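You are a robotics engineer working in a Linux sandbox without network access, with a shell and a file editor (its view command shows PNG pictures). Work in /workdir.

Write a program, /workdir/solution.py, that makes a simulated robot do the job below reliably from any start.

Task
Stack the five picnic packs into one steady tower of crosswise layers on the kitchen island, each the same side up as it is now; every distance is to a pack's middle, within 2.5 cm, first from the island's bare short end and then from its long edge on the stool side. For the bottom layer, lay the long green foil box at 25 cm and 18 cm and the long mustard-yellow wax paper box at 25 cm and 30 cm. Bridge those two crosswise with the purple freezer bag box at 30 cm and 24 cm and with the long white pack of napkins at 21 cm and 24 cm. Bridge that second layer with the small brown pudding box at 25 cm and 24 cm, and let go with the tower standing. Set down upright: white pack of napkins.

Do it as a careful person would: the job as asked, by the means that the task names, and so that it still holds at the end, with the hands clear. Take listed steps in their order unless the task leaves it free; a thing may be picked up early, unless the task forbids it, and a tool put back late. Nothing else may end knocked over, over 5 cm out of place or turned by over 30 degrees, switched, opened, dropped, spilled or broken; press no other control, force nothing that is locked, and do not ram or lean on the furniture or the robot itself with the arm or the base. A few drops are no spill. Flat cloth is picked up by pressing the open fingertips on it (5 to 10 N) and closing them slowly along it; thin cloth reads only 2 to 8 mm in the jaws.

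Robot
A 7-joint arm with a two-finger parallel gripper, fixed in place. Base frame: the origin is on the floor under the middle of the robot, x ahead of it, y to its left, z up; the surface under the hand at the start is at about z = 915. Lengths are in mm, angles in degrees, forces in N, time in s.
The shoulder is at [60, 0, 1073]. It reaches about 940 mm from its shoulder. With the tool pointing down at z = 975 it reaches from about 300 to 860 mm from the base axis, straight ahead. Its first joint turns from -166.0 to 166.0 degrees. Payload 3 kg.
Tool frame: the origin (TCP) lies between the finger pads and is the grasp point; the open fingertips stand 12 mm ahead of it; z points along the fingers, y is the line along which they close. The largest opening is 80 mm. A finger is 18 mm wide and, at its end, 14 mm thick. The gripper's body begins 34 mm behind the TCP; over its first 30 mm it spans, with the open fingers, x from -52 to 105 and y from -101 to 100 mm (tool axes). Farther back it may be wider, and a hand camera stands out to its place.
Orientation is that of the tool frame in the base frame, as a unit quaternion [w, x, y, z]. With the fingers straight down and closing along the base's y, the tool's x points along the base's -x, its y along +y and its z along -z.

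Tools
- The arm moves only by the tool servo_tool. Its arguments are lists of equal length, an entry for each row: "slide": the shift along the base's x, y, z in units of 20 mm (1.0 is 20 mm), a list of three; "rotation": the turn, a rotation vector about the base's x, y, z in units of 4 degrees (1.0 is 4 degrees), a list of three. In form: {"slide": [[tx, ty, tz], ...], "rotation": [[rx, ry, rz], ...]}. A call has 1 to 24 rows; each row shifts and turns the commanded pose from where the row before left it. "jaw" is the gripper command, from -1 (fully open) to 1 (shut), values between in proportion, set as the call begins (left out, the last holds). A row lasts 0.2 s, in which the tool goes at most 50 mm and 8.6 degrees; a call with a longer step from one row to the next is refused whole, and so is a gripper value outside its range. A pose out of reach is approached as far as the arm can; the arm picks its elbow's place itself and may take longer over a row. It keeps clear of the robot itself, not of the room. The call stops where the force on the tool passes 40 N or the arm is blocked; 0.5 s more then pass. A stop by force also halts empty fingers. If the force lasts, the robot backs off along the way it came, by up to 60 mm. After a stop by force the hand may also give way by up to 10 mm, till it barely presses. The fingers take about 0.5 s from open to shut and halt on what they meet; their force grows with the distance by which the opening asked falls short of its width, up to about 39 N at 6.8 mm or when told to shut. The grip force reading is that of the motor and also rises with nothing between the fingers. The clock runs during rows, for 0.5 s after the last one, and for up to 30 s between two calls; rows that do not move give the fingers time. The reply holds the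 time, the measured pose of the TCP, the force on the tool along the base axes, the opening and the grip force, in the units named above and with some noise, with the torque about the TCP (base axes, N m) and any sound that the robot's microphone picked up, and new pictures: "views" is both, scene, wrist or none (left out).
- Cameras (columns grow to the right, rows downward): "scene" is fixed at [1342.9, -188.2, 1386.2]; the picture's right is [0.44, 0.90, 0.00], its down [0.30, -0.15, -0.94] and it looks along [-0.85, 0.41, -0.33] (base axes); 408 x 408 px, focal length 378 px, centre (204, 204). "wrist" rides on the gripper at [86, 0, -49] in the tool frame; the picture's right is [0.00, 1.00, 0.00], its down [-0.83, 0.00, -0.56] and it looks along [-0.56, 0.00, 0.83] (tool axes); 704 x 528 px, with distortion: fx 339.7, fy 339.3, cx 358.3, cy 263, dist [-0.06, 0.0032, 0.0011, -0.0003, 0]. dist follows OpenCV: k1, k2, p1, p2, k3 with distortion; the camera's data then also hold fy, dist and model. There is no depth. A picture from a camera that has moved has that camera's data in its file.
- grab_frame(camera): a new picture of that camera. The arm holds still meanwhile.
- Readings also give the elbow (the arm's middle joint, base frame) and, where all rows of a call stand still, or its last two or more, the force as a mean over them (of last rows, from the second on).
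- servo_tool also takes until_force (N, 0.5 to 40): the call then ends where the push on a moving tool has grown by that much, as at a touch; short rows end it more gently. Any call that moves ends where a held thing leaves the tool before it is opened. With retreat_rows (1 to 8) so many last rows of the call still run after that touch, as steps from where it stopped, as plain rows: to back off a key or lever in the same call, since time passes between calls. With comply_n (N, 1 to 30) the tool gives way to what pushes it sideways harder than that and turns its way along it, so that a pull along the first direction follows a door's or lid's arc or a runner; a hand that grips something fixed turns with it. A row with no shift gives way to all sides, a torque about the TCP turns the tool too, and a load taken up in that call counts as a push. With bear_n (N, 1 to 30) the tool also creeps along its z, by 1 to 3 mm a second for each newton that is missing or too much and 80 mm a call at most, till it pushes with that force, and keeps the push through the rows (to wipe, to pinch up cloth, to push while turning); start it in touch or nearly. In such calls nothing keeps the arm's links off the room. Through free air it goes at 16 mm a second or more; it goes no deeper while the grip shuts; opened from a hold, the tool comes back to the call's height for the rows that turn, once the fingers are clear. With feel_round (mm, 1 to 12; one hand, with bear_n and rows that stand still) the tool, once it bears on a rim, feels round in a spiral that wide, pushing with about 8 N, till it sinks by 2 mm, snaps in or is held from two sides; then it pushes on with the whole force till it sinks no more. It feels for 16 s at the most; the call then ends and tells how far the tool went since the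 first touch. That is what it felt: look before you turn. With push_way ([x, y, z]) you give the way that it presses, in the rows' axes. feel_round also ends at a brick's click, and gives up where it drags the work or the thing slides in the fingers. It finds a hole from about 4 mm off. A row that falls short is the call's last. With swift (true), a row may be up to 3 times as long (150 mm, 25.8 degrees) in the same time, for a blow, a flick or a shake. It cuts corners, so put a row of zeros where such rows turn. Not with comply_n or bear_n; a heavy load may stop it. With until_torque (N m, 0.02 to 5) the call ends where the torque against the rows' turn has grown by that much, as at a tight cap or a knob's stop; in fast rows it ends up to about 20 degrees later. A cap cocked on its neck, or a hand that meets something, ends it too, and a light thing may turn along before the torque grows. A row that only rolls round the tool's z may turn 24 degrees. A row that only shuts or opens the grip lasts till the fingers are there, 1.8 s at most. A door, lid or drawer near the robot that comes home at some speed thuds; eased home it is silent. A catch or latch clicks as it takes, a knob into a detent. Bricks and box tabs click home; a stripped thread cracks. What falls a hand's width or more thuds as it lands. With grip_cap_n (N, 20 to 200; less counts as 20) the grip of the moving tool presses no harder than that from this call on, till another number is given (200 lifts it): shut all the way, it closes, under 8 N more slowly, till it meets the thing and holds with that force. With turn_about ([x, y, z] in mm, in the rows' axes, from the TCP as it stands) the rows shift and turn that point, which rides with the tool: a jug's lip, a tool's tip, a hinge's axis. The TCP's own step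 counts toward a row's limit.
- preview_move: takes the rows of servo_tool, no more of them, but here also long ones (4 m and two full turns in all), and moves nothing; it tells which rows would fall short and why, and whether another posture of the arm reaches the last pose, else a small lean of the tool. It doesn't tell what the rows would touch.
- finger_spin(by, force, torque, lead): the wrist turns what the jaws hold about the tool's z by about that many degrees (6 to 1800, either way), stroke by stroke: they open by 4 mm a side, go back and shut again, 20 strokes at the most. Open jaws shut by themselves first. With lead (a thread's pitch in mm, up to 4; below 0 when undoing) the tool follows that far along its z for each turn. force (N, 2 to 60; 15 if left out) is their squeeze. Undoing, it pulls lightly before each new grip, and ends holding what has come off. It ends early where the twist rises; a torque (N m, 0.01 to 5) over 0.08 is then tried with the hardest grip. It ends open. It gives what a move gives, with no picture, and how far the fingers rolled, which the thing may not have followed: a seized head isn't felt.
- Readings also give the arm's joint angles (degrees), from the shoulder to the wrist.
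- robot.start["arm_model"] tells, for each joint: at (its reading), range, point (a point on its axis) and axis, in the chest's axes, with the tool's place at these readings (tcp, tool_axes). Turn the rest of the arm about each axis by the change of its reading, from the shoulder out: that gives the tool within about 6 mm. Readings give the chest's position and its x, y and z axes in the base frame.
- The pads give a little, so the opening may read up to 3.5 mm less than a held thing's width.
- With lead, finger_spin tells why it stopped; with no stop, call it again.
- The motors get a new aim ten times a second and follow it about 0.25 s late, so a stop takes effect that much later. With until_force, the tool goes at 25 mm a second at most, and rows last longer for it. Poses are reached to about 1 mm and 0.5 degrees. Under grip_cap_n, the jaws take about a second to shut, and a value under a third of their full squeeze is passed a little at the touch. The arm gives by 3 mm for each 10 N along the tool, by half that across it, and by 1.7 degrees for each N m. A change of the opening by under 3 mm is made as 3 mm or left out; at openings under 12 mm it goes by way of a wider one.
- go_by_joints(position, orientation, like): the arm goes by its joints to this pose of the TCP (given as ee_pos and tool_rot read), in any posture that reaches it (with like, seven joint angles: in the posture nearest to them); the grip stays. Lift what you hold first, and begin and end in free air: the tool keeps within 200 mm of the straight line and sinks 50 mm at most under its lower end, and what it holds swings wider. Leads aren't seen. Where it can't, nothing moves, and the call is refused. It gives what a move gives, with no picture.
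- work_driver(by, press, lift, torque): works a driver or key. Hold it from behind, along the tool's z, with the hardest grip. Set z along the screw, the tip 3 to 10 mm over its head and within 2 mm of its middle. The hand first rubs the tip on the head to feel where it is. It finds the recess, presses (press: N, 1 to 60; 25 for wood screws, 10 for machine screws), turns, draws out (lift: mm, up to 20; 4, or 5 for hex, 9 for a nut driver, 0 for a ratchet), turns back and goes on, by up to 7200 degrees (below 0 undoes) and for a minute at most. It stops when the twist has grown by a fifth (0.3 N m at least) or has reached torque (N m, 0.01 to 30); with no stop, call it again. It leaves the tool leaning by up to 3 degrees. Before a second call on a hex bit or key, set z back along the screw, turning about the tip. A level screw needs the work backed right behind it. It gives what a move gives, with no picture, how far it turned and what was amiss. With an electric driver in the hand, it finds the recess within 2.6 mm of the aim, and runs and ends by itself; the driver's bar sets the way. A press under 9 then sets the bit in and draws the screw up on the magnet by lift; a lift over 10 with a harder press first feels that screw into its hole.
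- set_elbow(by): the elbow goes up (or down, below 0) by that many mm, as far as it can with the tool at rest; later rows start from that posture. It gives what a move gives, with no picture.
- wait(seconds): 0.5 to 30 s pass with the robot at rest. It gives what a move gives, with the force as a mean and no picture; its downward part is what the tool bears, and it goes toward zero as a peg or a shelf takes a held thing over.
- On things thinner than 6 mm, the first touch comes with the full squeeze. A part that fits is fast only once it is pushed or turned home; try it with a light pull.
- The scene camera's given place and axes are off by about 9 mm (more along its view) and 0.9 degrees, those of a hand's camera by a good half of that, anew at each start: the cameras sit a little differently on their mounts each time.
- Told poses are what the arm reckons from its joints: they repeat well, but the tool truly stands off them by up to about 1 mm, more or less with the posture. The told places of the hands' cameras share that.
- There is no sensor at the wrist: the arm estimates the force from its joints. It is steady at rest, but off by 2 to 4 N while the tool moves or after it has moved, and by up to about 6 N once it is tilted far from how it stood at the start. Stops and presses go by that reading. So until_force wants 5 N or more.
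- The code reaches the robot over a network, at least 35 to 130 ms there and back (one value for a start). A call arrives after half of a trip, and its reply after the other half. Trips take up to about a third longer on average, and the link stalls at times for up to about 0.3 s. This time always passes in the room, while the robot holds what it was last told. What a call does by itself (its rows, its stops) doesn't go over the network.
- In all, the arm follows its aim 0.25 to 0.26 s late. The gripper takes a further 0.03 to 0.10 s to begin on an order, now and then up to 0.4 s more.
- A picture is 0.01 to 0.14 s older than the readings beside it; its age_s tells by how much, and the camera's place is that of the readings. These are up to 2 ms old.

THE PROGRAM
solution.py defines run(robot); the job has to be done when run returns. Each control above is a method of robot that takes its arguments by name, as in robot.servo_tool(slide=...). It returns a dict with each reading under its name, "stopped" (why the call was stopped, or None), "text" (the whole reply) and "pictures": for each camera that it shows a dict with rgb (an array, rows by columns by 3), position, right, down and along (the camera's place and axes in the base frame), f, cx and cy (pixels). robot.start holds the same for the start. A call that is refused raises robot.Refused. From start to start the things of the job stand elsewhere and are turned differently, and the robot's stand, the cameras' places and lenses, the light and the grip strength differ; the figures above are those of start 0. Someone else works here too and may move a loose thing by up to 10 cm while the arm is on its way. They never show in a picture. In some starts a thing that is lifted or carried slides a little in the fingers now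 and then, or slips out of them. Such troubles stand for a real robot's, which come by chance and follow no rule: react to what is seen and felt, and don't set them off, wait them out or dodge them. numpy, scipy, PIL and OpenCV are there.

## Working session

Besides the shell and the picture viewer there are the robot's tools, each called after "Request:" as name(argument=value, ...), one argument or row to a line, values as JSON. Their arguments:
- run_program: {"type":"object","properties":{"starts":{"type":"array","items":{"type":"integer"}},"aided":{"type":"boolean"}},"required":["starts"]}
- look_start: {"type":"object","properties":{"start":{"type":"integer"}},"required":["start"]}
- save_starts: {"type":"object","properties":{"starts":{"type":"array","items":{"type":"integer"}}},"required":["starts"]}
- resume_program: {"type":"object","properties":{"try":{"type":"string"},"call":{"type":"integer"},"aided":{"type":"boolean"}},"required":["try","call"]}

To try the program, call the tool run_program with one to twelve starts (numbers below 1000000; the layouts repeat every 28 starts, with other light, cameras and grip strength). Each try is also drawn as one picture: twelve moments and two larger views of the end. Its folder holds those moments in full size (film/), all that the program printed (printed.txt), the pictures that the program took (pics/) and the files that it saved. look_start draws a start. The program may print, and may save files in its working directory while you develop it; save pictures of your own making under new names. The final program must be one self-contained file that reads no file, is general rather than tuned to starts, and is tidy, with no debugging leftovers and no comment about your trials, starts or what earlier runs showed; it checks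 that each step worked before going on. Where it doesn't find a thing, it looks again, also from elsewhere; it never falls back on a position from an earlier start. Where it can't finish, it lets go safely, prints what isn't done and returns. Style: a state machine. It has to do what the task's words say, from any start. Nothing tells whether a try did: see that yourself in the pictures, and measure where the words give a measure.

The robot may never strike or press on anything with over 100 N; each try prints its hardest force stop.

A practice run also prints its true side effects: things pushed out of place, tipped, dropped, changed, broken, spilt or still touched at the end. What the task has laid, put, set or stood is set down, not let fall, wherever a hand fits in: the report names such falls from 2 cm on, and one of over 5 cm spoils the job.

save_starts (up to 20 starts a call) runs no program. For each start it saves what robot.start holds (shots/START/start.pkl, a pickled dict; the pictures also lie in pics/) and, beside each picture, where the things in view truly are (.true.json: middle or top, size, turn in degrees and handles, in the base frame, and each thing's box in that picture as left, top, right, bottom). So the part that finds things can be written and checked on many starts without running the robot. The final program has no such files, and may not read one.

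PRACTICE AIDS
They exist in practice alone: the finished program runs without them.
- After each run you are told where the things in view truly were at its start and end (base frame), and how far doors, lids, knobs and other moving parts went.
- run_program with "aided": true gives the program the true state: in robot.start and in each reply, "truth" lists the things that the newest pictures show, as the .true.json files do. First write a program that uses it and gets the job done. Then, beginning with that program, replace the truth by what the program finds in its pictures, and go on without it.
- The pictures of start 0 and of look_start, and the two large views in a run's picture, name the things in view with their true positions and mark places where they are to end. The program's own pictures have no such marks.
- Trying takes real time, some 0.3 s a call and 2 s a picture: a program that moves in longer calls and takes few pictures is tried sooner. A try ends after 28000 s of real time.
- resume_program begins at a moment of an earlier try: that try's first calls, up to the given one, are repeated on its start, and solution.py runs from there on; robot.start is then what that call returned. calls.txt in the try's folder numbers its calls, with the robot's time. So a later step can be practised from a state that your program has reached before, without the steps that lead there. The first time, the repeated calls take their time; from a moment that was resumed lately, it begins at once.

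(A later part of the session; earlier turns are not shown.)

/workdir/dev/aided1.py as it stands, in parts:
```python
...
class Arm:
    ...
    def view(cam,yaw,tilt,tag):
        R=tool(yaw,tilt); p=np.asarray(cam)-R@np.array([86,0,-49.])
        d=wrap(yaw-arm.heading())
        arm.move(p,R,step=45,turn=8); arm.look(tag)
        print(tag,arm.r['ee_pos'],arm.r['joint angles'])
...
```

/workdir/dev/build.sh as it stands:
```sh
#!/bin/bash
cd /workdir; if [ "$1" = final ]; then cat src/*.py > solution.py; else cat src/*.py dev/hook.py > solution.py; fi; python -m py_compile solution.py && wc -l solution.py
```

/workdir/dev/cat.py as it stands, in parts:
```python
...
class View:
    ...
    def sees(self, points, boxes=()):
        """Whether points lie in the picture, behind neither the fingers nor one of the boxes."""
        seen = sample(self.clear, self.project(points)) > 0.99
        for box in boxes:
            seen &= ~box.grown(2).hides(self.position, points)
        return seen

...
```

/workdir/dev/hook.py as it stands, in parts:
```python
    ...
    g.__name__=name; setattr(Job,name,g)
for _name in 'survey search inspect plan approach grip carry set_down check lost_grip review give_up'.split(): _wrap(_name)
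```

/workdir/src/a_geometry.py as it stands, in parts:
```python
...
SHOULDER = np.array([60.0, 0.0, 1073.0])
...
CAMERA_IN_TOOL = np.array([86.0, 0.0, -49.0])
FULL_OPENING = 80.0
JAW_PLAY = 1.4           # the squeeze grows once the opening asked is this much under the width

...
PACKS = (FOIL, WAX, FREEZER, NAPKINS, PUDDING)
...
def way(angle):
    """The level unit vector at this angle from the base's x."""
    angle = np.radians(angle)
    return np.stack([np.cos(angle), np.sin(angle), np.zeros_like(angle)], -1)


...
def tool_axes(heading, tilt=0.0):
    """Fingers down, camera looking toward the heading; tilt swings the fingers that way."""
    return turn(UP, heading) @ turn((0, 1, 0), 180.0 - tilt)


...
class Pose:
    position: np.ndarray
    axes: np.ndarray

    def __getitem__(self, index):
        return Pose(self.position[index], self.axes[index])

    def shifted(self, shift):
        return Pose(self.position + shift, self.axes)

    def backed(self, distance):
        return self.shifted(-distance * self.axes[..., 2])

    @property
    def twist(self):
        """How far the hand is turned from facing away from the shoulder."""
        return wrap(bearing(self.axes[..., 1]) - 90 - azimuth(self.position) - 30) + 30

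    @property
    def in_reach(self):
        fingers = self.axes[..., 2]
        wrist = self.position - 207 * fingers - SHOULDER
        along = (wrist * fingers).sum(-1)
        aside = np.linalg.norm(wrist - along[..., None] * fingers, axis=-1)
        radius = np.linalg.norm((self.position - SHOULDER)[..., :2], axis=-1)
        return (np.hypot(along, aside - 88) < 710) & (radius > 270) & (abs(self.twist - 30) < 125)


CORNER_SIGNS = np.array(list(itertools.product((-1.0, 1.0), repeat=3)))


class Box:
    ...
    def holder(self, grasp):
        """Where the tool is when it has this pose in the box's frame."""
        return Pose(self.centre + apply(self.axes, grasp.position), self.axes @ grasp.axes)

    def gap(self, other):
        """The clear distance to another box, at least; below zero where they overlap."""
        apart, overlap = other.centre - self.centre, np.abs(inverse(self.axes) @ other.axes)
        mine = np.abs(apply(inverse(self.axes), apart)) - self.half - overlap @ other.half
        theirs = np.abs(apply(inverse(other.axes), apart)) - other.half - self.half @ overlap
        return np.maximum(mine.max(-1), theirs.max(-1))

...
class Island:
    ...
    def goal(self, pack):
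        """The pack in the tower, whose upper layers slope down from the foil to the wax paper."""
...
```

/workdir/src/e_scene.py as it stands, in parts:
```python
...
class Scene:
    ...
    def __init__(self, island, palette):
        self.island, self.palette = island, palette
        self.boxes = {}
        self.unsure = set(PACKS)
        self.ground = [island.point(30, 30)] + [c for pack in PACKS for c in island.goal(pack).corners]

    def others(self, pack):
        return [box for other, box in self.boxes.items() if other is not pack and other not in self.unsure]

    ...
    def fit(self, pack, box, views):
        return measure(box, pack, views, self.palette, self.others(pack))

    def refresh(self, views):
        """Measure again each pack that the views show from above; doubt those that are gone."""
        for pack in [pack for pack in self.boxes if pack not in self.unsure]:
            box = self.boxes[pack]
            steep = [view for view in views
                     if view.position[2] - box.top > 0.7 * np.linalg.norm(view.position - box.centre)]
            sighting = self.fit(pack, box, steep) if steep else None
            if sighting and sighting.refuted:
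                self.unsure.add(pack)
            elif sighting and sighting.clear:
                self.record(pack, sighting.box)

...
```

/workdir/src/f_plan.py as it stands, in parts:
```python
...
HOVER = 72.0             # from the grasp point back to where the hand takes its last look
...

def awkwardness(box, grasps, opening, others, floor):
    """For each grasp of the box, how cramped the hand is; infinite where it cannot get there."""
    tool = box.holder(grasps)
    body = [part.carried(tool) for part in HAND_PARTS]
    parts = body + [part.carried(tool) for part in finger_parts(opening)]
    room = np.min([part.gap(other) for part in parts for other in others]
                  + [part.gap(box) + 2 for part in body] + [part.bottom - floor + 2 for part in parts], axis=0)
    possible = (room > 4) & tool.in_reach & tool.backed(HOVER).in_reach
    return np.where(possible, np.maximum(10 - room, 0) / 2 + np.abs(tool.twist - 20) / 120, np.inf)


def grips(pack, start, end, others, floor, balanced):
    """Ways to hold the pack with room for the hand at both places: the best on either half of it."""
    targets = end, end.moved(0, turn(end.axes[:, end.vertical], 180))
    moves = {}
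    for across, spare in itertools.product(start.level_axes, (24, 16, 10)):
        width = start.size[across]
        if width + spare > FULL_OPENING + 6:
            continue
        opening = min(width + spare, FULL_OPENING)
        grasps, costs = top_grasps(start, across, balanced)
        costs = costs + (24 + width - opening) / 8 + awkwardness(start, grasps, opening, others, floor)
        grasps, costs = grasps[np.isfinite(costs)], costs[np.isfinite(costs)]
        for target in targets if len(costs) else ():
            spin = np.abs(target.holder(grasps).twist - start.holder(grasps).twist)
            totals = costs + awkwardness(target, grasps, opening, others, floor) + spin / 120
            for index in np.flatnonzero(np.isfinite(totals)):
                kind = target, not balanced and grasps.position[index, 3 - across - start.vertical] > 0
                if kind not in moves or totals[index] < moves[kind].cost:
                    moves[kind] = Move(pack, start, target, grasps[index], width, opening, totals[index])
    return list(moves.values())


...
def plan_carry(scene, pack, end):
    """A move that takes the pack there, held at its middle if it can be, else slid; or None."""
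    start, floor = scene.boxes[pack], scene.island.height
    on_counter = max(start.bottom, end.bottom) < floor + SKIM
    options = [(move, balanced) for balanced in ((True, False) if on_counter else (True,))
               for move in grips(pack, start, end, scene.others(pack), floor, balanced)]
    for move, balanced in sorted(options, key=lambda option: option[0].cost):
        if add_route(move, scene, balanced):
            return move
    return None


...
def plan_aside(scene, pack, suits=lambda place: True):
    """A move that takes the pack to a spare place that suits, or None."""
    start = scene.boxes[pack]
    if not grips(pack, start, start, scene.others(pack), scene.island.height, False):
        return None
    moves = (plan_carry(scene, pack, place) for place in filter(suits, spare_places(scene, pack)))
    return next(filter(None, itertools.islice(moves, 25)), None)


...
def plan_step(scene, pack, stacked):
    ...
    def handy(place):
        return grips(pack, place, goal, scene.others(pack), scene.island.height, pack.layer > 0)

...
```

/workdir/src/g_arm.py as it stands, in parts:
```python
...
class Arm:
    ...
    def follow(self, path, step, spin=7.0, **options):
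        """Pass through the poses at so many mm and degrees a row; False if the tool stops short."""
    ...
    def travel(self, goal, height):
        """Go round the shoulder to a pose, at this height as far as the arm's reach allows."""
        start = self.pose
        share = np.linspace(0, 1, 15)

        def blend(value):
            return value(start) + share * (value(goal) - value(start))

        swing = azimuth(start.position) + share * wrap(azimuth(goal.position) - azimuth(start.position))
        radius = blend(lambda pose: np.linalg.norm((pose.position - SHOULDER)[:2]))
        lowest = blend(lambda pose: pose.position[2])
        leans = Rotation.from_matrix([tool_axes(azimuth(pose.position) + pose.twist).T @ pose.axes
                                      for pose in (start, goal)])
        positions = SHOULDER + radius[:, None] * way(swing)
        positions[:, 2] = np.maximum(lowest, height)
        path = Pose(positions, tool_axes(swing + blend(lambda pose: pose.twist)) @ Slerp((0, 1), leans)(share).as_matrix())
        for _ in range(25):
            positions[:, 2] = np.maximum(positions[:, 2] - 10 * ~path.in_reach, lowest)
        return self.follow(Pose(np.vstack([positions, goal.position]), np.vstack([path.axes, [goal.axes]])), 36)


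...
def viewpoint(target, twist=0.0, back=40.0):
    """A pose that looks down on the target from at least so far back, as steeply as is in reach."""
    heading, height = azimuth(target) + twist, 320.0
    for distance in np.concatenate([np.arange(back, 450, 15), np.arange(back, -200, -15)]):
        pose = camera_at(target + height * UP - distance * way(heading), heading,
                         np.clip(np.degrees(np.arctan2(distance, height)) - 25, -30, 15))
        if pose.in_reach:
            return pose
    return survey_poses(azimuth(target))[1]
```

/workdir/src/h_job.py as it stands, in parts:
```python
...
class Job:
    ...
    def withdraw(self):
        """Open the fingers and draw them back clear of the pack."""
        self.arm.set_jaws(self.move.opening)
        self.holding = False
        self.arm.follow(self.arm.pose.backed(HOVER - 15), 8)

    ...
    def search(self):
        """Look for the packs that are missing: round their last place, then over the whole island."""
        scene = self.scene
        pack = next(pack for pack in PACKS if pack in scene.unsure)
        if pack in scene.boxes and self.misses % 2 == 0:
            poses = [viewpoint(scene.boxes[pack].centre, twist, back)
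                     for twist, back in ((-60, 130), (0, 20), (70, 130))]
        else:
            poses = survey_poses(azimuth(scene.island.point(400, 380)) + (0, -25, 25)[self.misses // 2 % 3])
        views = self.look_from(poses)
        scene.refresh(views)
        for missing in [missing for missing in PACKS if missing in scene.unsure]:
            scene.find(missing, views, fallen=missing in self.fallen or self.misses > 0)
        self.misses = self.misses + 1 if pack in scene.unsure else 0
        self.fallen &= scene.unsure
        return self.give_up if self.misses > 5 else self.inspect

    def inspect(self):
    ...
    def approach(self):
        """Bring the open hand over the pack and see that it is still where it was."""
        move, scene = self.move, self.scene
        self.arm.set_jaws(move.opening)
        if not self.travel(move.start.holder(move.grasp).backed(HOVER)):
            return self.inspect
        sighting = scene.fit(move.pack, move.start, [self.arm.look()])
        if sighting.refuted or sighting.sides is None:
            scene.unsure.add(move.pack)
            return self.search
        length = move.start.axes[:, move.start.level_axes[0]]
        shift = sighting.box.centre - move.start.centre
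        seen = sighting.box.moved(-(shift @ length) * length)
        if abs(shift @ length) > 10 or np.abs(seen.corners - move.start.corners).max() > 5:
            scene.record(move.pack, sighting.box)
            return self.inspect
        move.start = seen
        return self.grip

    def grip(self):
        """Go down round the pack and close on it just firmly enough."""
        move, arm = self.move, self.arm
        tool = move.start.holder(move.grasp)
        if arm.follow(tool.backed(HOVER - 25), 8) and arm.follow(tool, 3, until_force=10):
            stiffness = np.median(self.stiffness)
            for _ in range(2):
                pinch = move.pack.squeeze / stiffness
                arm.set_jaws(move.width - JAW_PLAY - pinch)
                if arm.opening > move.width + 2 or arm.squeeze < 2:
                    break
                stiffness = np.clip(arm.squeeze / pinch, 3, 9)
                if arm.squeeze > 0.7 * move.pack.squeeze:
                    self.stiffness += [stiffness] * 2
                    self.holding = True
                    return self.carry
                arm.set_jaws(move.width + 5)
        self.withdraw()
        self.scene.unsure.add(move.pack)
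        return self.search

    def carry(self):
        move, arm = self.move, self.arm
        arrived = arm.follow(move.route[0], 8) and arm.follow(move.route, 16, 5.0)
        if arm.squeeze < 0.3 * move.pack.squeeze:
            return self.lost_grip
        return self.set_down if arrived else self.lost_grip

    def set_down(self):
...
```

View /workdir/dev/m.png

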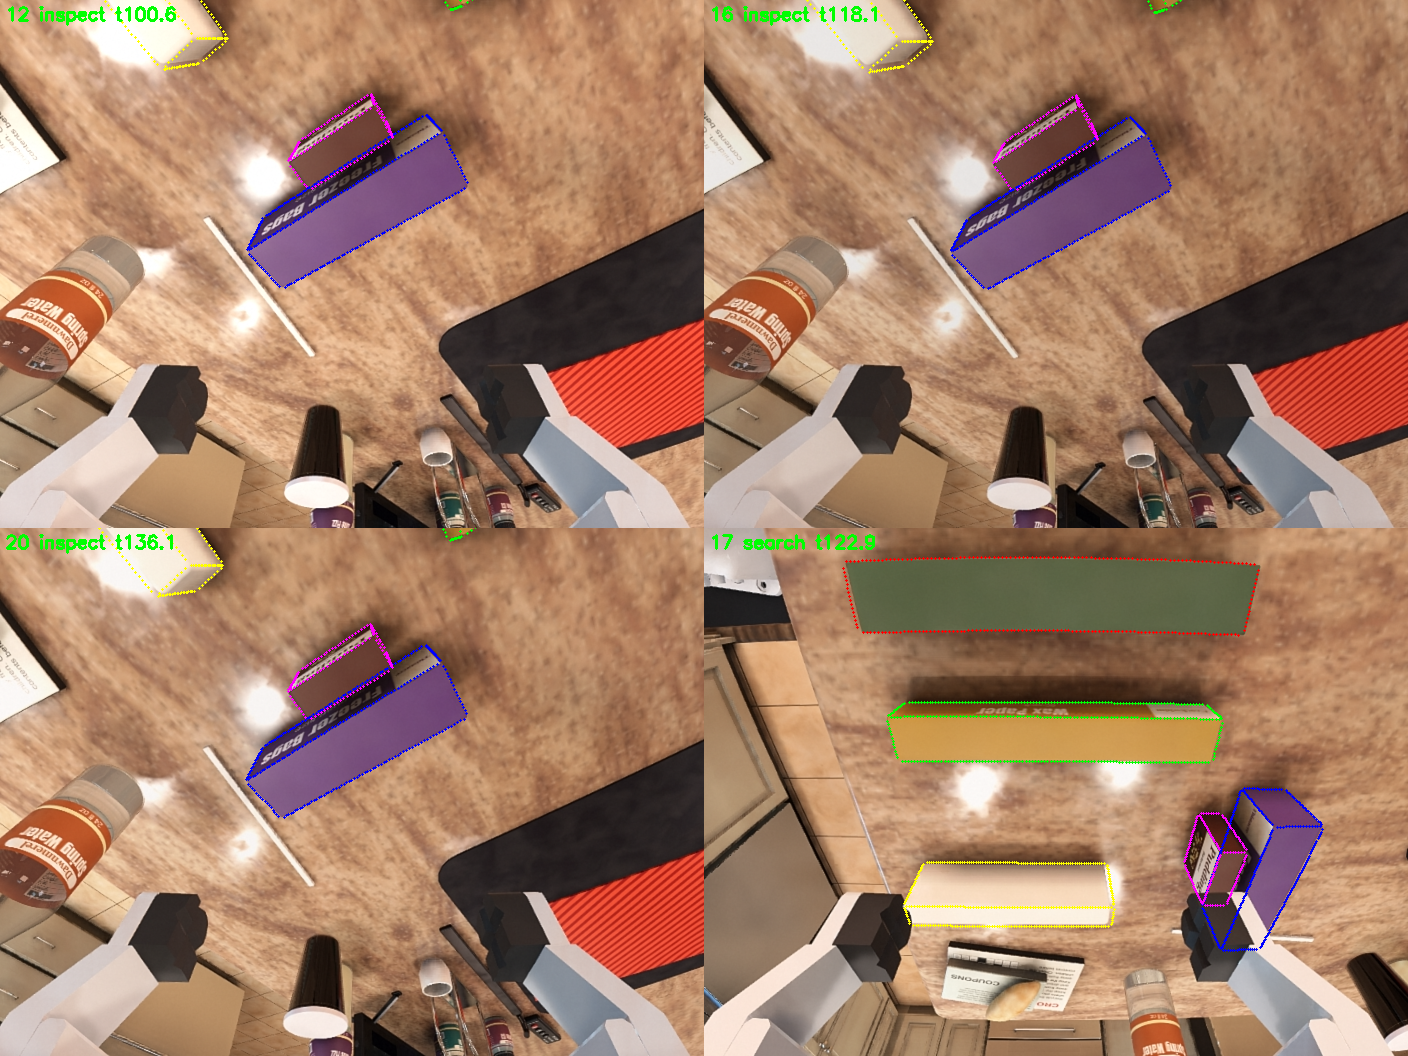

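```bash
cd /workdir && python - <<'E'
import re
def sub(f,a,b,n=1):
    s=open(f).read(); assert s.count(a)>=1,(f,a); open(f,'w').write(s.replace(a,b) if n==0 else s.replace(a,b,n))
sub('src/a_geometry.py','''    @property
    def in_reach(self):
        fingers = self.axes[..., 2]
        wrist = self.position - 207 * fingers - SHOULDER
        along = (wrist * fingers).sum(-1)
        aside = np.linalg.norm(wrist - along[..., None] * fingers, axis=-1)
        radius = np.linalg.norm((self.position - SHOULDER)[..., :2], axis=-1)
        return (np.hypot(along, aside - 88) < 710) & (radius > 270) & (abs(self.twist - 30) < 125)
''','''    @property
    def stretch(self):
        """How far the arm's wrist has to be from its shoulder."""
        fingers = self.axes[..., 2]
        wrist = self.position - 207 * fingers - SHOULDER
        along = (wrist * fingers).sum(-1)
        return np.hypot(along, np.linalg.norm(wrist - along[..., None] * fingers, axis=-1) - 88)

    @property
    def in_reach(self):
        radius = np.linalg.norm((self.position - SHOULDER)[..., :2], axis=-1)
        return (self.stretch < FULL_STRETCH) & (radius > 270) & (abs(self.twist - 30) < 125)

    def near(self, other):
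        return ((np.linalg.norm(self.position - other.position, axis=-1) < 20)
                & (np.linalg.norm(self.axes - other.axes, axis=(-1, -2)) < 0.3))
''')
sub('src/a_geometry.py','''FULL_OPENING = 80.0
''','''EASY_STRETCH, FULL_STRETCH = 660.0, 705.0
FULL_OPENING = 80.0
''')
sub('src/g_arm.py','''        """Go round the shoulder to a pose, at this height as far as the arm's reach allows."""''',
'''        """Go round the shoulder to a pose, at this height and with the arm not fully stretched."""''')
sub('src/g_arm.py','''        lowest = blend(lambda pose: pose.position[2])
''','')
sub('src/g_arm.py','''        positions[:, 2] = np.maximum(lowest, height)
        path = Pose(positions, tool_axes(swing + blend(lambda pose: pose.twist)) @ Slerp((0, 1), leans)(share).as_matrix())
        for _ in range(25):
            positions[:, 2] = np.maximum(positions[:, 2] - 10 * ~path.in_reach, lowest)
        return self.follow(Pose(np.vstack([positions, goal.position]), np.vstack([path.axes, [goal.axes]])), 36)
''','''        positions[:, 2] = np.maximum(blend(lambda pose: pose.position[2]), height)
        axes = tool_axes(swing + blend(lambda pose: pose.twist)) @ Slerp((0, 1), leans)(share).as_matrix()
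        for _ in range(20):
            positions -= 8 * way(swing) * (Pose(positions, axes).stretch > EASY_STRETCH)[:, None]
        return self.follow(Pose(np.vstack([positions, goal.position]), np.vstack([axes, [goal.axes]])), 36)
''')
sub('src/g_arm.py','''        if pose.in_reach:
''','''        if pose.in_reach and pose.stretch < EASY_STRETCH + 20:
''')
sub('src/e_scene.py','''        self.unsure = set(PACKS)
''','''        self.unsure = set(PACKS)
        self.failed_grasps = []
''')
sub('src/e_scene.py','''        """Measure again each pack that the views show from above; doubt those that are gone."""''',
'''        """Measure again each pack that the views show whole and from above; doubt those gone."""''')
sub('src/e_scene.py','''            steep = [view for view in views
                     if view.position[2] - box.top > 0.7 * np.linalg.norm(view.position - box.centre)]
            sighting = self.fit(pack, box, steep) if steep else None
''','''            good = [view for view in views if view.sees(box.corners).sum() >= 6
                    and view.position[2] - box.top > 0.7 * np.linalg.norm(view.position - box.centre)]
            sighting = self.fit(pack, box, good) if good else None
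''')
sub('src/f_plan.py','''def awkwardness(box, grasps, opening, others, floor):
    """For each grasp of the box, how cramped the hand is; infinite where it cannot get there."""
    tool = box.holder(grasps)
''','''def awkwardness(scene, pack, box, grasps, opening):
    """For each grasp of the box, how cramped the hand is; infinite where it cannot get there."""
    tool = box.holder(grasps)
    hover = tool.backed(HOVER)
''')
sub('src/f_plan.py','''    room = np.min([part.gap(other) for part in parts for other in others]
                  + [part.gap(box) + 2 for part in body] + [part.bottom - floor + 2 for part in parts], axis=0)
    possible = (room > 4) & tool.in_reach & tool.backed(HOVER).in_reach
    return np.where(possible, np.maximum(10 - room, 0) / 2 + np.abs(tool.twist - 20) / 120, np.inf)
''','''    room = np.min([part.gap(other) for part in parts for other in scene.others(pack)]
                  + [part.gap(box) + 2 for part in body]
                  + [part.bottom - scene.island.height + 2 for part in parts], axis=0)
    costs = (np.maximum(10 - room, 0) / 2 + np.abs(tool.twist - 20) / 120
             + np.maximum(hover.stretch - EASY_STRETCH, 0) / 20
             + 5 * sum(tool.near(failed) for failed in scene.failed_grasps))
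    return np.where((room > 4) & tool.in_reach & hover.in_reach, costs, np.inf)
''')
sub('src/f_plan.py','def grips(pack, start, end, others, floor, balanced):','def grips(scene, pack, start, end, balanced):')
sub('src/f_plan.py','awkwardness(start, grasps, opening, others, floor)','awkwardness(scene, pack, start, grasps, opening)')
sub('src/f_plan.py','awkwardness(target, grasps, opening, others, floor)','awkwardness(scene, pack, target, grasps, opening)')
sub('src/f_plan.py','grips(pack, start, end, scene.others(pack), floor, balanced)','grips(scene, pack, start, end, balanced)')
sub('src/f_plan.py','grips(pack, start, start, scene.others(pack), scene.island.height, False)','grips(scene, pack, start, start, False)')
sub('src/f_plan.py','grips(pack, place, goal, scene.others(pack), scene.island.height, pack.layer > 0)','grips(scene, pack, place, goal, pack.layer > 0)')
sub('src/h_job.py','''        return self.give_up if self.misses > 5 else self.inspect
''','''        return self.give_up if self.misses > 5 else self.plan
''')
sub('src/h_job.py','''        if not self.travel(move.start.holder(move.grasp).backed(HOVER)):
            return self.inspect
''','''        tool = move.start.holder(move.grasp)
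        if not self.travel(tool.backed(HOVER)):
            scene.failed_grasps.append(tool)
            return self.inspect
''')
sub('src/h_job.py','''        self.withdraw()
        self.scene.unsure.add(move.pack)
        return self.search

    def carry(self):
''','''        self.withdraw()
        self.scene.failed_grasps.append(tool)
        self.scene.unsure.add(move.pack)
        return self.search

    def carry(self):
''')
sub('src/h_job.py','''        return self.set_down if arrived else self.lost_grip
''','''        return self.set_down if arrived else self.turn_back

    def turn_back(self):
        """The way is blocked: take the pack back to where it stood."""
        move = self.move
        reached = np.argmin(np.linalg.norm(move.route.position - self.arm.pose.position, axis=1))
        self.arm.follow(move.route[reached::-1], 10, 4.0)
        self.scene.failed_grasps.append(move.start.holder(move.grasp))
        move.end = move.start
        return self.set_down
''')
sub('dev/hook.py','approach grip carry set_down','approach grip carry turn_back set_down')
E
dev/build.sh && cd dev && python t_plan.py | cut -c1-330
```

```text
1317 solution.py
 0 |foi o0 d24 t0 s24 w1>8 h10 |wax o0 d19 t0 s24 w12>24 h22 |fre o-16 d24 t0 s24 w-59>-77 h91 |pac o0 d24 t0 s16 w52>108 h91 |pud o0 d24 t0 s24 w-60>17 h165 1.5
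 1 |foi o0 d24 t0 s24 w-3>1 h10 |wax o8 d24 t0 s24 w7>16 h30 |fre o0 d24 t0 s24 w114>98 h90 |pac o0 d24 t0 s16 w51>100 h110 |pud o0 d24 t0 s24 w121>9 h165 1.3
 2 |foi o0 d24 t0 s24 w-2>9 h10 |wax o0 d19 t0 s24 w12>27 h25 |fre o0 d24 t0 s24 w-59>-73 h90 |pac o0 d24 t0 s16 w66>111 h91 |pud o0 d24 t0 s24 w126>19 h165 1.4
 3 |foi o0 d24 t0 s24 w-5>7 h10 |wax o8 d19 t0 s24 w10>22 h10 |fre o0 d24 t5 s24 w120>103 h90 |pac o0 d24 t0 s16 w50>106 h91 |pud o0 d24 t0 s24 w-59>15 h165 1.4
 4 |foi o0 d24 t0 s24 w1>8 h10 |wax o-8 d19 t0 s24 w14>24 h25 |fre o0 d24 t0 s24 w-59>-75 h90 |pac o0 d24 t0 s16 w45>108 h109 |pud o0 d24 t0 s24 w-54>17 h165 1.4
 5 |foi o0 d24 t0 s24 w1>8 h10 |wax o-8 d19 t0 s24 w16>24 h25 |fre o0 d24 t5 s24 w121>105 h90 |pac o0 d24 t0 s16 w56>108 h91 |pud o0 d24 t0 s24 w-58>17 h165 1.5
 6 |foi o0 d24 t0 s24 w-4>5 h10 |wax o8 d19 t0 s24 w10>20 h25 |fre o0 d24 t0 s24 w118>102 h90 |pac o0 d24 t0 s16 w49>104 h91 |pud o0 d24 t0 s24 w118>13 h165 1.3
 7 |foi o0 d24 t0 s24 w-0>8 h10 |wax o16 d19 t0 s24 w14>25 h46 |fre o0 d24 t0 s24 w-61>-75 h90 |pac o0 d24 t0 s16 w45>108 h91 |pud o0 d24 t0 s24 w124>17 h165 1.3
 8 |foi o0 d24 t0 s24 w5>9 h10 |wax o0 d19 t0 s24 w13>27 h25 |fre o16 d24 t0 s24 w-59>-71 h90 |pac o0 d24 t0 s16 w60>111 h91 |pud o0 d24 t0 s24 w-61>19 h165 1.2
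 9 |foi o0 d24 t0 s24 w1>1 h10 |wax o8 d19 t0 s24 w9>16 h25 |fre o0 d24 t0 s24 w114>98 h90 |pac o0 d24 t0 s16 w45>100 h91 |pud o0 d24 t0 s24 w-64>9 h165 1.2
10 |foi o0 d24 t0 s24 w5>6 h10 |wax o0 d19 t0 s24 w17>22 h25 |fre o0 d24 t0 s24 w-59>-77 h90 |pac o0 d24 t0 s16 w45>106 h109 |pud o0 d24 t0 s24 w-55>14 h165 1.3
11 |foi o0 d24 t0 s10 w5>8 h10 |wax o0 d19 t0 s24 w11>24 h25 |fre o0 d24 t0 s24 w-59>-75 h90 |pac o0 d24 t0 s16 w57>108 h91 |pud o0 d24 t0 s24 w-56>17 h165 1.3
12 |foi o0 d24 t0 s24 w-1>5 h10 |wax o0 d19 t0 s24 w9>20 h22 |fre*[480 480] o-48 d24 t0 s24 w-63>-66 h10 |fre o0 d24 t0 s24 w117>102 h90 |pac o0 d24 t0 s16 w38>104 h91 |pud o0 d24 t0 s24 w-64>13 h165 2.1
13 |foi o0 d24 t0 s24 w5>6 h10 |wax o0 d19 t0 s24 w13>22 h46 |fre o0 d24 t0 s24 w-61>-77 h112 |pac o0 d24 t0 s16 w43>106 h91 |pud o0 d24 t0 s24 w-64>14 h165 1.3
14 |foi o0 d24 t0 s24 w2>9 h10 |wax o0 d19 t0 s24 w18>27 h46 |fre o0 d24 t0 s24 w-56>-73 h90 |pac o0 d24 t0 s16 w63>111 h91 |pud o0 d24 t0 s24 w-59>19 h165 1.4
15 |foi o0 d24 t0 s24 w4>15 h10 |wax o0 d19 t0 s24 w15>30 h10 |fre o0 d24 t0 s24 w-55>-70 h90 |pac o0 d24 t0 s16 w51>115 h109 |pud o0 d24 t0 s24 w-52>23 h165 1.5
16 |foi o0 d24 t0 s24 w-2>7 h10 |wax o24 d19 t0 s24 w14>23 h25 |fre o0 d14 t0 s10 w-60>-77 h90 |pac o0 d24 t0 s16 w48>106 h91 |pud o0 d24 t0 s24 w-59>15 h165 1.4
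17 |foi o0 d24 t0 s24 w1>9 h10 |wax o-24 d19 t0 s24 w15>26 h25 |fre o0 d24 t0 s24 w-59>-73 h90 |pac o0 d24 t0 s16 w46>111 h91 |pud o0 d24 t0 s24 w-56>19 h165 1.6
18 |foi o0 d24 t0 s24 w4>14 h10 |wax o128 d-1 t0 s24 w21>35 h10 |fre*[540 390] o-88 d24 t10 s24 w-67>-73 h10 |fre o-16 d14 t15 s24 w112>107 h91 |pac o0 d24 t0 s16 w43>112 h91 |pud o0 d24 t0 s24 w-60>21 h165 2.1
19 |foi o0 d14 t0 s16 w7>8 h10 |wax o0 d19 t0 s24 w13>24 h71 |fre o0 d24 t0 s24 w-64>-75 h90 |pac o0 d24 t0 s16 w50>108 h91 |pud o0 d24 t0 s24 w-61>17 h165 1.3
20 |foi o0 d24 t0 s24 w10>15 h10 |wax o0 d19 t0 s24 w17>30 h25 |fre*[540 450] o-88 d24 t0 s24 w-64>-67 h10 |fre o0 d24 t0 s24 w-61>-70 h90 |pac o0 d24 t0 s16 w53>115 h91 |pud o0 d24 t0 s24 w-57>23 h165 2.0
21 |foi o0 d24 t0 s24 w2>7 h10 |wax o16 d19 t0 s24 w12>22 h22 |fre o0 d19 t10 s24 w120>103 h90 |pac o0 d24 t0 s16 w41>106 h91 |pud o0 d24 t0 s24 w-63>15 h165 1.5
22 |foi o0 d24 t0 s24 w6>15 h10 |wax o0 d19 t0 s24 w15>30 h22 |fre o0 d24 t0 s24 w-55>-69 h90 |pac o0 d24 t0 s16 w47>115 h91 |pud o0 d24 t0 s24 w-55>23 h165 1.5
23 |foi o0 d24 t0 s24 w1>8 h10 |wax o0 d19 t0 s24 w12>24 h10 |fre o-8 d24 t5 s24 w119>104 h91 |pac o0 d24 t0 s16 w53>108 h91 |pud o0 d24 t0 s24 w-54>17 h165 1.6
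24 |foi o0 d24 t0 s24 w-1>8 h10 |wax o24 d19 t5 s24 w11>25 h27 |fre o0 d24 t0 s24 w-60>-75 h90 |pac o0 d24 t0 s16 w54>108 h110 |pud o0 d24 t0 s24 w125>17 h165 1.7
25 |foi o0 d24 t0 s24 w1>7 h10 |wax o8 d19 t5 s24 w11>22 h47 |fre o-8 d24 t0 s24 w114>102 h91 |pac o0 d24 t0 s16 w37>106 h91 |pud o0 d24 t0 s24 w-65>15 h165 1.3
26 |foi o0 d24 t0 s24 w4>7 h10 |wax o8 d19 t5 s24 w16>22 h27 |fre o-8 d24 t5 s24 w121>102 h91 |pac o0 d24 t0 s16 w48>106 h91 |pud o0 d24 t0 s24 w121>15 h165 1.4
27 |foi o0 d24 t0 s24 w1>7 h10 |wax o0 d19 t5 s24 w12>22 h27 |fre o-24 d19 t15 s24 w117>101 h91 |pac o0 d24 t0 s16 w48>106 h108 |pud o0 d24 t0 s24 w-56>15 h165 1.4
```

Request:
run_program(
  starts=[18,20,12,16,19,27,43,48,59,63,67,70],
  aided=true,
)

```text
start 18: the program ran to its end; ended at 304 s after 142 calls; force stops 0; side effects: none; picture: runs/011_start18/film.png
truly, at the start (base frame, mm): aluminum foil box middle [643.0, 502.0, 940.0], turned -135.0 degrees; island end top [643.0, 219.0, 915.0], turned -135.0 degrees; wax paper box middle [791.0, 381.0, 937.0], turned -135.0 degrees; freezer bags box middle [853.0, 230.0, 952.0], turned -45.0 degrees; pack of napkins middle [745.0, 18.0, 952.0], turned -135.0 degrees; pudding box middle [796.0, 199.0, 951.0], turned -45.0 degrees
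truly, at the end (base frame, mm): aluminum foil box middle [453.0, 243.0, 940.0], turned -135.0 degrees; island end top [643.0, 219.0, 915.0], turned -135.0 degrees; wax paper box middle [538.0, 158.0, 937.0], turned -135.0 degrees; freezer bags box middle [532.0, 237.0, 1001.0], turned -45.0 degrees; pack of napkins middle [471.0, 171.0, 1001.0], turned -45.0 degrees; pudding box middle [496.0, 200.0, 1075.0], turned 45.0 degrees
The tower stands.
t 304.0 {'survey': 1, 'inspect': 8, 'plan': 7, 'approach': 7, 'grip': 7, 'carry': 7, 'set_down': 7, 'check': 7, 'review': 1}

start 20: the program ran to its end; ended at 258 s after 127 calls; force stops 0; side effects: none; picture: runs/011_start20/film.png
truly, at the start (base frame, mm): aluminum foil box middle [713.0, -120.0, 940.0], turned -180.0 degrees; island end top [560.0, -250.0, 915.0], turned -180.0 degrees; wax paper box middle [772.0, -221.0, 937.0], turned -180.0 degrees; freezer bags box middle [696.0, -402.0, 952.0], turned -90.0 degrees; pack of napkins middle [387.0, -435.0, 952.0], turned -180.0 degrees; pudding box middle [637.0, -376.0, 951.0], turned -90.0 degrees
truly, at the end (base frame, mm): aluminum foil box middle [443.0, -98.0, 940.0], turned -180.0 degrees; island end top [560.0, -250.0, 915.0], turned -180.0 degrees; wax paper box middle [444.0, -218.0, 937.0], turned -180.0 degrees; freezer bags box middle [492.0, -159.0, 1001.0], turned -90.0 degrees; pack of napkins middle [403.0, -158.0, 1001.0], turned -90.0 degrees; pudding box middle [443.0, -158.0, 1075.0], turned 0.0 degrees
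The tower stands.
t 258.0 {'survey': 1, 'inspect': 7, 'plan': 6, 'approach': 6, 'grip': 6, 'carry': 6, 'set_down': 6, 'check': 6, 'review': 1}

start 12: the program ran to its end; ended at 341 s after 162 calls; force stops 0; side effects: none; picture: runs/011_start12/film.png
truly, at the start (base frame, mm): aluminum foil box middle [49.0, 694.0, 940.0], turned -90.0 degrees; island end top [250.0, 560.0, 915.0], turned -90.0 degrees; wax paper box middle [180.0, 760.0, 937.0], turned -90.0 degrees; freezer bags box middle [446.0, 668.0, 952.0], turned 0.0 degrees; pack of napkins middle [441.0, 485.0, 952.0], turned -90.0 degrees; pudding box middle [334.0, 568.0, 951.0], turned 0.0 degrees
truly, at the end (base frame, mm): aluminum foil box middle [98.0, 442.0, 940.0], turned -90.0 degrees; island end top [250.0, 560.0, 915.0], turned -90.0 degrees; wax paper box middle [217.0, 442.0, 937.0], turned -90.0 degrees; freezer bags box middle [158.0, 492.0, 1001.0], turned 0.0 degrees; pack of napkins middle [159.0, 402.0, 1001.0], turned 0.0 degrees; pudding box middle [158.0, 441.0, 1074.0], turned 90.0 degrees
The pack of napkins slipped out of the fingers.
The pudding box slipped out of the fingers.
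The tower stands.
t 340.6 {'survey': 1, 'inspect': 8, 'plan': 9, 'approach': 8, 'grip': 8, 'carry': 8, 'set_down': 6, 'check': 6, 'lost_grip': 2, 'search': 2, 'review': 1}

start 16: the program ran to its end; ended at 243 s after 115 calls; force stops 0; side effects: none; picture: runs/011_start16/film.png
truly, at the start (base frame, mm): aluminum foil box middle [545.0, 524.0, 940.0], turned -135.0 degrees; island end top [608.0, 255.0, 915.0], turned -135.0 degrees; wax paper box middle [744.0, 412.0, 937.0], turned -135.0 degrees; freezer bags box middle [793.0, 197.0, 952.0], turned -45.0 degrees; pack of napkins middle [636.0, -27.0, 952.0], turned -135.0 degrees; pudding box middle [725.0, 161.0, 951.0], turned -45.0 degrees
truly, at the end (base frame, mm): aluminum foil box middle [418.0, 278.0, 940.0], turned -135.0 degrees; island end top [608.0, 255.0, 915.0], turned -135.0 degrees; wax paper box middle [504.0, 193.0, 937.0], turned -135.0 degrees; freezer bags box middle [496.0, 271.0, 1001.0], turned -45.0 degrees; pack of napkins middle [434.0, 206.0, 1001.0], turned -45.0 degrees; pudding box middle [460.0, 236.0, 1075.0], turned 46.0 degrees
The tower stands.
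t 243.0 {'survey': 1, 'inspect': 7, 'plan': 6, 'approach': 6, 'grip': 5, 'carry': 5, 'set_down': 5, 'check': 5, 'review': 1}

start 19: the program ran to its end; ended at 251 s after 128 calls; force stops 0; side effects: none; picture: runs/011_start19/film.png
truly, at the start (base frame, mm): aluminum foil box middle [588.0, 416.0, 940.0], turned -135.0 degrees; island end top [573.0, 219.0, 915.0], turned -135.0 degrees; wax paper box middle [691.0, 400.0, 937.0], turned -135.0 degrees; freezer bags box middle [716.0, 224.0, 952.0], turned -45.0 degrees; pack of napkins middle [600.0, -51.0, 952.0], turned -135.0 degrees; pudding box middle [633.0, 166.0, 951.0], turned -45.0 degrees
truly, at the end (base frame, mm): aluminum foil box middle [383.0, 245.0, 940.0], turned -135.0 degrees; wax paper box middle [469.0, 162.0, 937.0], turned -135.0 degrees; freezer bags box middle [462.0, 237.0, 1001.0], turned -45.0 degrees; pack of napkins middle [399.0, 173.0, 1001.0], turned -45.0 degrees; pudding box middle [425.0, 201.0, 1074.0], turned 45.0 degrees
The tower stands.
t 250.7 {'survey': 1, 'inspect': 7, 'plan': 6, 'approach': 6, 'grip': 6, 'carry': 6, 'set_down': 6, 'check': 6, 'review': 1}

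start 27: the program ran to its end; ended at 233 s after 109 calls; force stops 0; side effects: none; picture: runs/011_start27/film.png
truly, at the start (base frame, mm): aluminum foil box middle [608.0, 538.0, 940.0], turned -135.0 degrees; island end top [608.0, 255.0, 915.0], turned -135.0 degrees; wax paper box middle [732.0, 436.0, 937.0], turned -135.0 degrees; freezer bags box middle [839.0, 238.0, 952.0], turned -45.0 degrees; pack of napkins middle [661.0, -29.0, 952.0], turned -135.0 degrees; pudding box middle [699.0, 123.0, 951.0], turned -45.0 degrees
truly, at the end (base frame, mm): aluminum foil box middle [416.0, 278.0, 940.0], turned -135.0 degrees; island end top [608.0, 255.0, 915.0], turned -135.0 degrees; wax paper box middle [499.0, 193.0, 937.0], turned -135.0 degrees; freezer bags box middle [495.0, 270.0, 1001.0], turned -45.0 degrees; pack of napkins middle [431.0, 206.0, 1001.0], turned -45.0 degrees; pudding box middle [458.0, 236.0, 1075.0], turned 45.0 degrees
The tower stands.
t 233.2 {'survey': 1, 'inspect': 6, 'plan': 5, 'approach': 5, 'grip': 5, 'carry': 5, 'set_down': 5, 'check': 5, 'review': 1}

start 43: the program ran to its end; ended at 234 s after 114 calls; force stops 0; side effects: none; picture: runs/011_start43/film.png
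truly, at the start (base frame, mm): aluminum foil box middle [760.0, -50.0, 940.0], turned -180.0 degrees; island end top [560.0, -250.0, 915.0], turned -180.0 degrees; wax paper box middle [770.0, -187.0, 937.0], turned -180.0 degrees; freezer bags box middle [690.0, -438.0, 952.0], turned -90.0 degrees; pack of napkins middle [442.0, -470.0, 952.0], turned -180.0 degrees; pudding box middle [550.0, -388.0, 951.0], turned -90.0 degrees
truly, at the end (base frame, mm): aluminum foil box middle [443.0, -98.0, 940.0], turned -180.0 degrees; island end top [560.0, -250.0, 915.0], turned -180.0 degrees; wax paper box middle [444.0, -218.0, 937.0], turned 180.0 degrees; freezer bags box middle [494.0, -159.0, 1001.0], turned -90.0 degrees; pack of napkins middle [403.0, -159.0, 1001.0], turned -90.0 degrees; pudding box middle [442.0, -158.0, 1074.0], turned 0.0 degrees
The tower stands.
t 234.1 {'survey': 1, 'inspect': 6, 'plan': 5, 'approach': 5, 'grip': 5, 'carry': 5, 'set_down': 5, 'check': 5, 'search': 1, 'review': 1}

start 48: the program ran to its end; ended at 158 s after 78 calls; force stops 0; side effects: none; picture: runs/011_start48/film.png
truly, at the start (base frame, mm): aluminum foil box middle [713.0, -120.0, 940.0], turned 180.0 degrees; island end top [560.0, -250.0, 915.0], turned 180.0 degrees; wax paper box middle [772.0, -221.0, 937.0], turned 180.0 degrees; freezer bags box middle [696.0, -402.0, 952.0], turned -90.0 degrees; pack of napkins middle [387.0, -435.0, 952.0], turned 180.0 degrees; pudding box middle [637.0, -376.0, 951.0], turned -90.0 degrees
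truly, at the end (base frame, mm): aluminum foil box middle [445.0, -96.0, 940.0], turned 180.0 degrees; island end top [560.0, -250.0, 915.0], turned 180.0 degrees; wax paper box middle [443.0, -216.0, 937.0], turned 180.0 degrees; freezer bags box middle [788.0, -441.0, 952.0], turned -89.0 degrees; pack of napkins middle [387.0, -435.0, 952.0], turned 180.0 degrees; pudding box middle [637.0, -376.0, 951.0], turned -90.0 degrees
Not in the tower: freezer bag box, pack of napkins, pudding box
t 158.2 {'survey': 1, 'inspect': 4, 'plan': 5, 'approach': 4, 'grip': 3, 'carry': 3, 'set_down': 3, 'check': 3, 'search': 1, 'give_up': 1}

start 59: the program ran to its end; ended at 249 s after 120 calls; force stops 0; side effects: none; picture: runs/011_start59/film.png
truly, at the start (base frame, mm): aluminum foil box middle [508.0, 542.0, 940.0], turned -135.0 degrees; island end top [608.0, 255.0, 915.0], turned -135.0 degrees; wax paper box middle [700.0, 445.0, 937.0], turned -135.0 degrees; freezer bags box middle [813.0, 205.0, 952.0], turned -45.0 degrees; pack of napkins middle [640.0, -50.0, 952.0], turned -135.0 degrees; pudding box middle [708.0, 165.0, 951.0], turned -45.0 degrees
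truly, at the end (base frame, mm): aluminum foil box middle [416.0, 280.0, 940.0], turned -135.0 degrees; island end top [608.0, 255.0, 915.0], turned -135.0 degrees; wax paper box middle [501.0, 193.0, 937.0], turned -135.0 degrees; freezer bags box middle [496.0, 271.0, 1001.0], turned -45.0 degrees; pack of napkins middle [431.0, 209.0, 1001.0], turned -45.0 degrees; pudding box middle [458.0, 236.0, 1075.0], turned 45.0 degrees
The tower stands.
t 248.6 {'survey': 1, 'inspect': 6, 'plan': 6, 'approach': 6, 'search': 1, 'grip': 5, 'carry': 5, 'set_down': 5, 'check': 5, 'review': 1}

start 63: the program ran to its end; ended at 228 s after 110 calls; force stops 0; side effects: none; picture: runs/011_start63/film.png
truly, at the start (base frame, mm): aluminum foil box middle [511.0, 458.0, 940.0], turned -135.0 degrees; island end top [573.0, 219.0, 915.0], turned -135.0 degrees; wax paper box middle [706.0, 390.0, 937.0], turned -135.0 degrees; freezer bags box middle [737.0, 190.0, 952.0], turned -45.0 degrees; pack of napkins middle [609.0, 2.0, 952.0], turned -135.0 degrees; pudding box middle [585.0, 106.0, 951.0], turned -45.0 degrees
truly, at the end (base frame, mm): aluminum foil box middle [381.0, 245.0, 940.0], turned -135.0 degrees; island end top [573.0, 219.0, 915.0], turned -135.0 degrees; wax paper box middle [466.0, 159.0, 937.0], turned -135.0 degrees; freezer bags box middle [461.0, 237.0, 1001.0], turned -45.0 degrees; pack of napkins middle [398.0, 173.0, 1001.0], turned -45.0 degrees; pudding box middle [425.0, 203.0, 1074.0], turned -135.0 degrees
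The tower stands.
t 228.4 {'survey': 1, 'inspect': 6, 'plan': 5, 'approach': 5, 'grip': 5, 'carry': 5, 'set_down': 5, 'check': 5, 'review': 1}

start 67: the program ran to its end; ended at 226 s after 108 calls; force stops 0; side effects: none; picture: runs/011_start67/film.png
truly, at the start (base frame, mm): aluminum foil box middle [559.0, 426.0, 940.0], turned -135.0 degrees; island end top [573.0, 219.0, 915.0], turned -135.0 degrees; wax paper box middle [665.0, 410.0, 937.0], turned -135.0 degrees; freezer bags box middle [748.0, 173.0, 952.0], turned -45.0 degrees; pack of napkins middle [540.0, -106.0, 952.0], turned -135.0 degrees; pudding box middle [669.0, 123.0, 951.0], turned -45.0 degrees
truly, at the end (base frame, mm): aluminum foil box middle [381.0, 246.0, 940.0], turned -135.0 degrees; island end top [573.0, 219.0, 915.0], turned -135.0 degrees; wax paper box middle [465.0, 161.0, 937.0], turned -135.0 degrees; freezer bags box middle [459.0, 240.0, 1001.0], turned -45.0 degrees; pack of napkins middle [397.0, 173.0, 1001.0], turned -45.0 degrees; pudding box middle [423.0, 204.0, 1074.0], turned 45.0 degrees
The tower stands.
t 225.8 {'survey': 1, 'inspect': 6, 'plan': 5, 'approach': 5, 'grip': 5, 'carry': 5, 'set_down': 5, 'check': 5, 'review': 1}

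start 70: the program ran to its end; ended at 227 s after 109 calls; force stops 0; side effects: none; picture: runs/011_start70/film.png
truly, at the start (base frame, mm): aluminum foil box middle [509.0, 414.0, 940.0], turned -135.0 degrees; island end top [537.0, 184.0, 915.0], turned -135.0 degrees; wax paper box middle [694.0, 330.0, 937.0], turned -135.0 degrees; freezer bags box middle [713.0, 127.0, 952.0], turned -45.0 degrees; pack of napkins middle [540.0, -160.0, 952.0], turned -135.0 degrees; pudding box middle [594.0, 130.0, 951.0], turned -45.0 degrees
truly, at the end (base frame, mm): aluminum foil box middle [348.0, 208.0, 940.0], turned -135.0 degrees; island end top [537.0, 184.0, 915.0], turned -135.0 degrees; wax paper box middle [435.0, 124.0, 937.0], turned -135.0 degrees; freezer bags box middle [428.0, 203.0, 1001.0], turned -45.0 degrees; pack of napkins middle [365.0, 138.0, 1001.0], turned -45.0 degrees; pudding box middle [392.0, 166.0, 1074.0], turned 45.0 degrees
The tower stands.
t 227.3 {'survey': 1, 'inspect': 6, 'plan': 5, 'approach': 5, 'grip': 5, 'carry': 5, 'set_down': 5, 'check': 5, 'review': 1}
```

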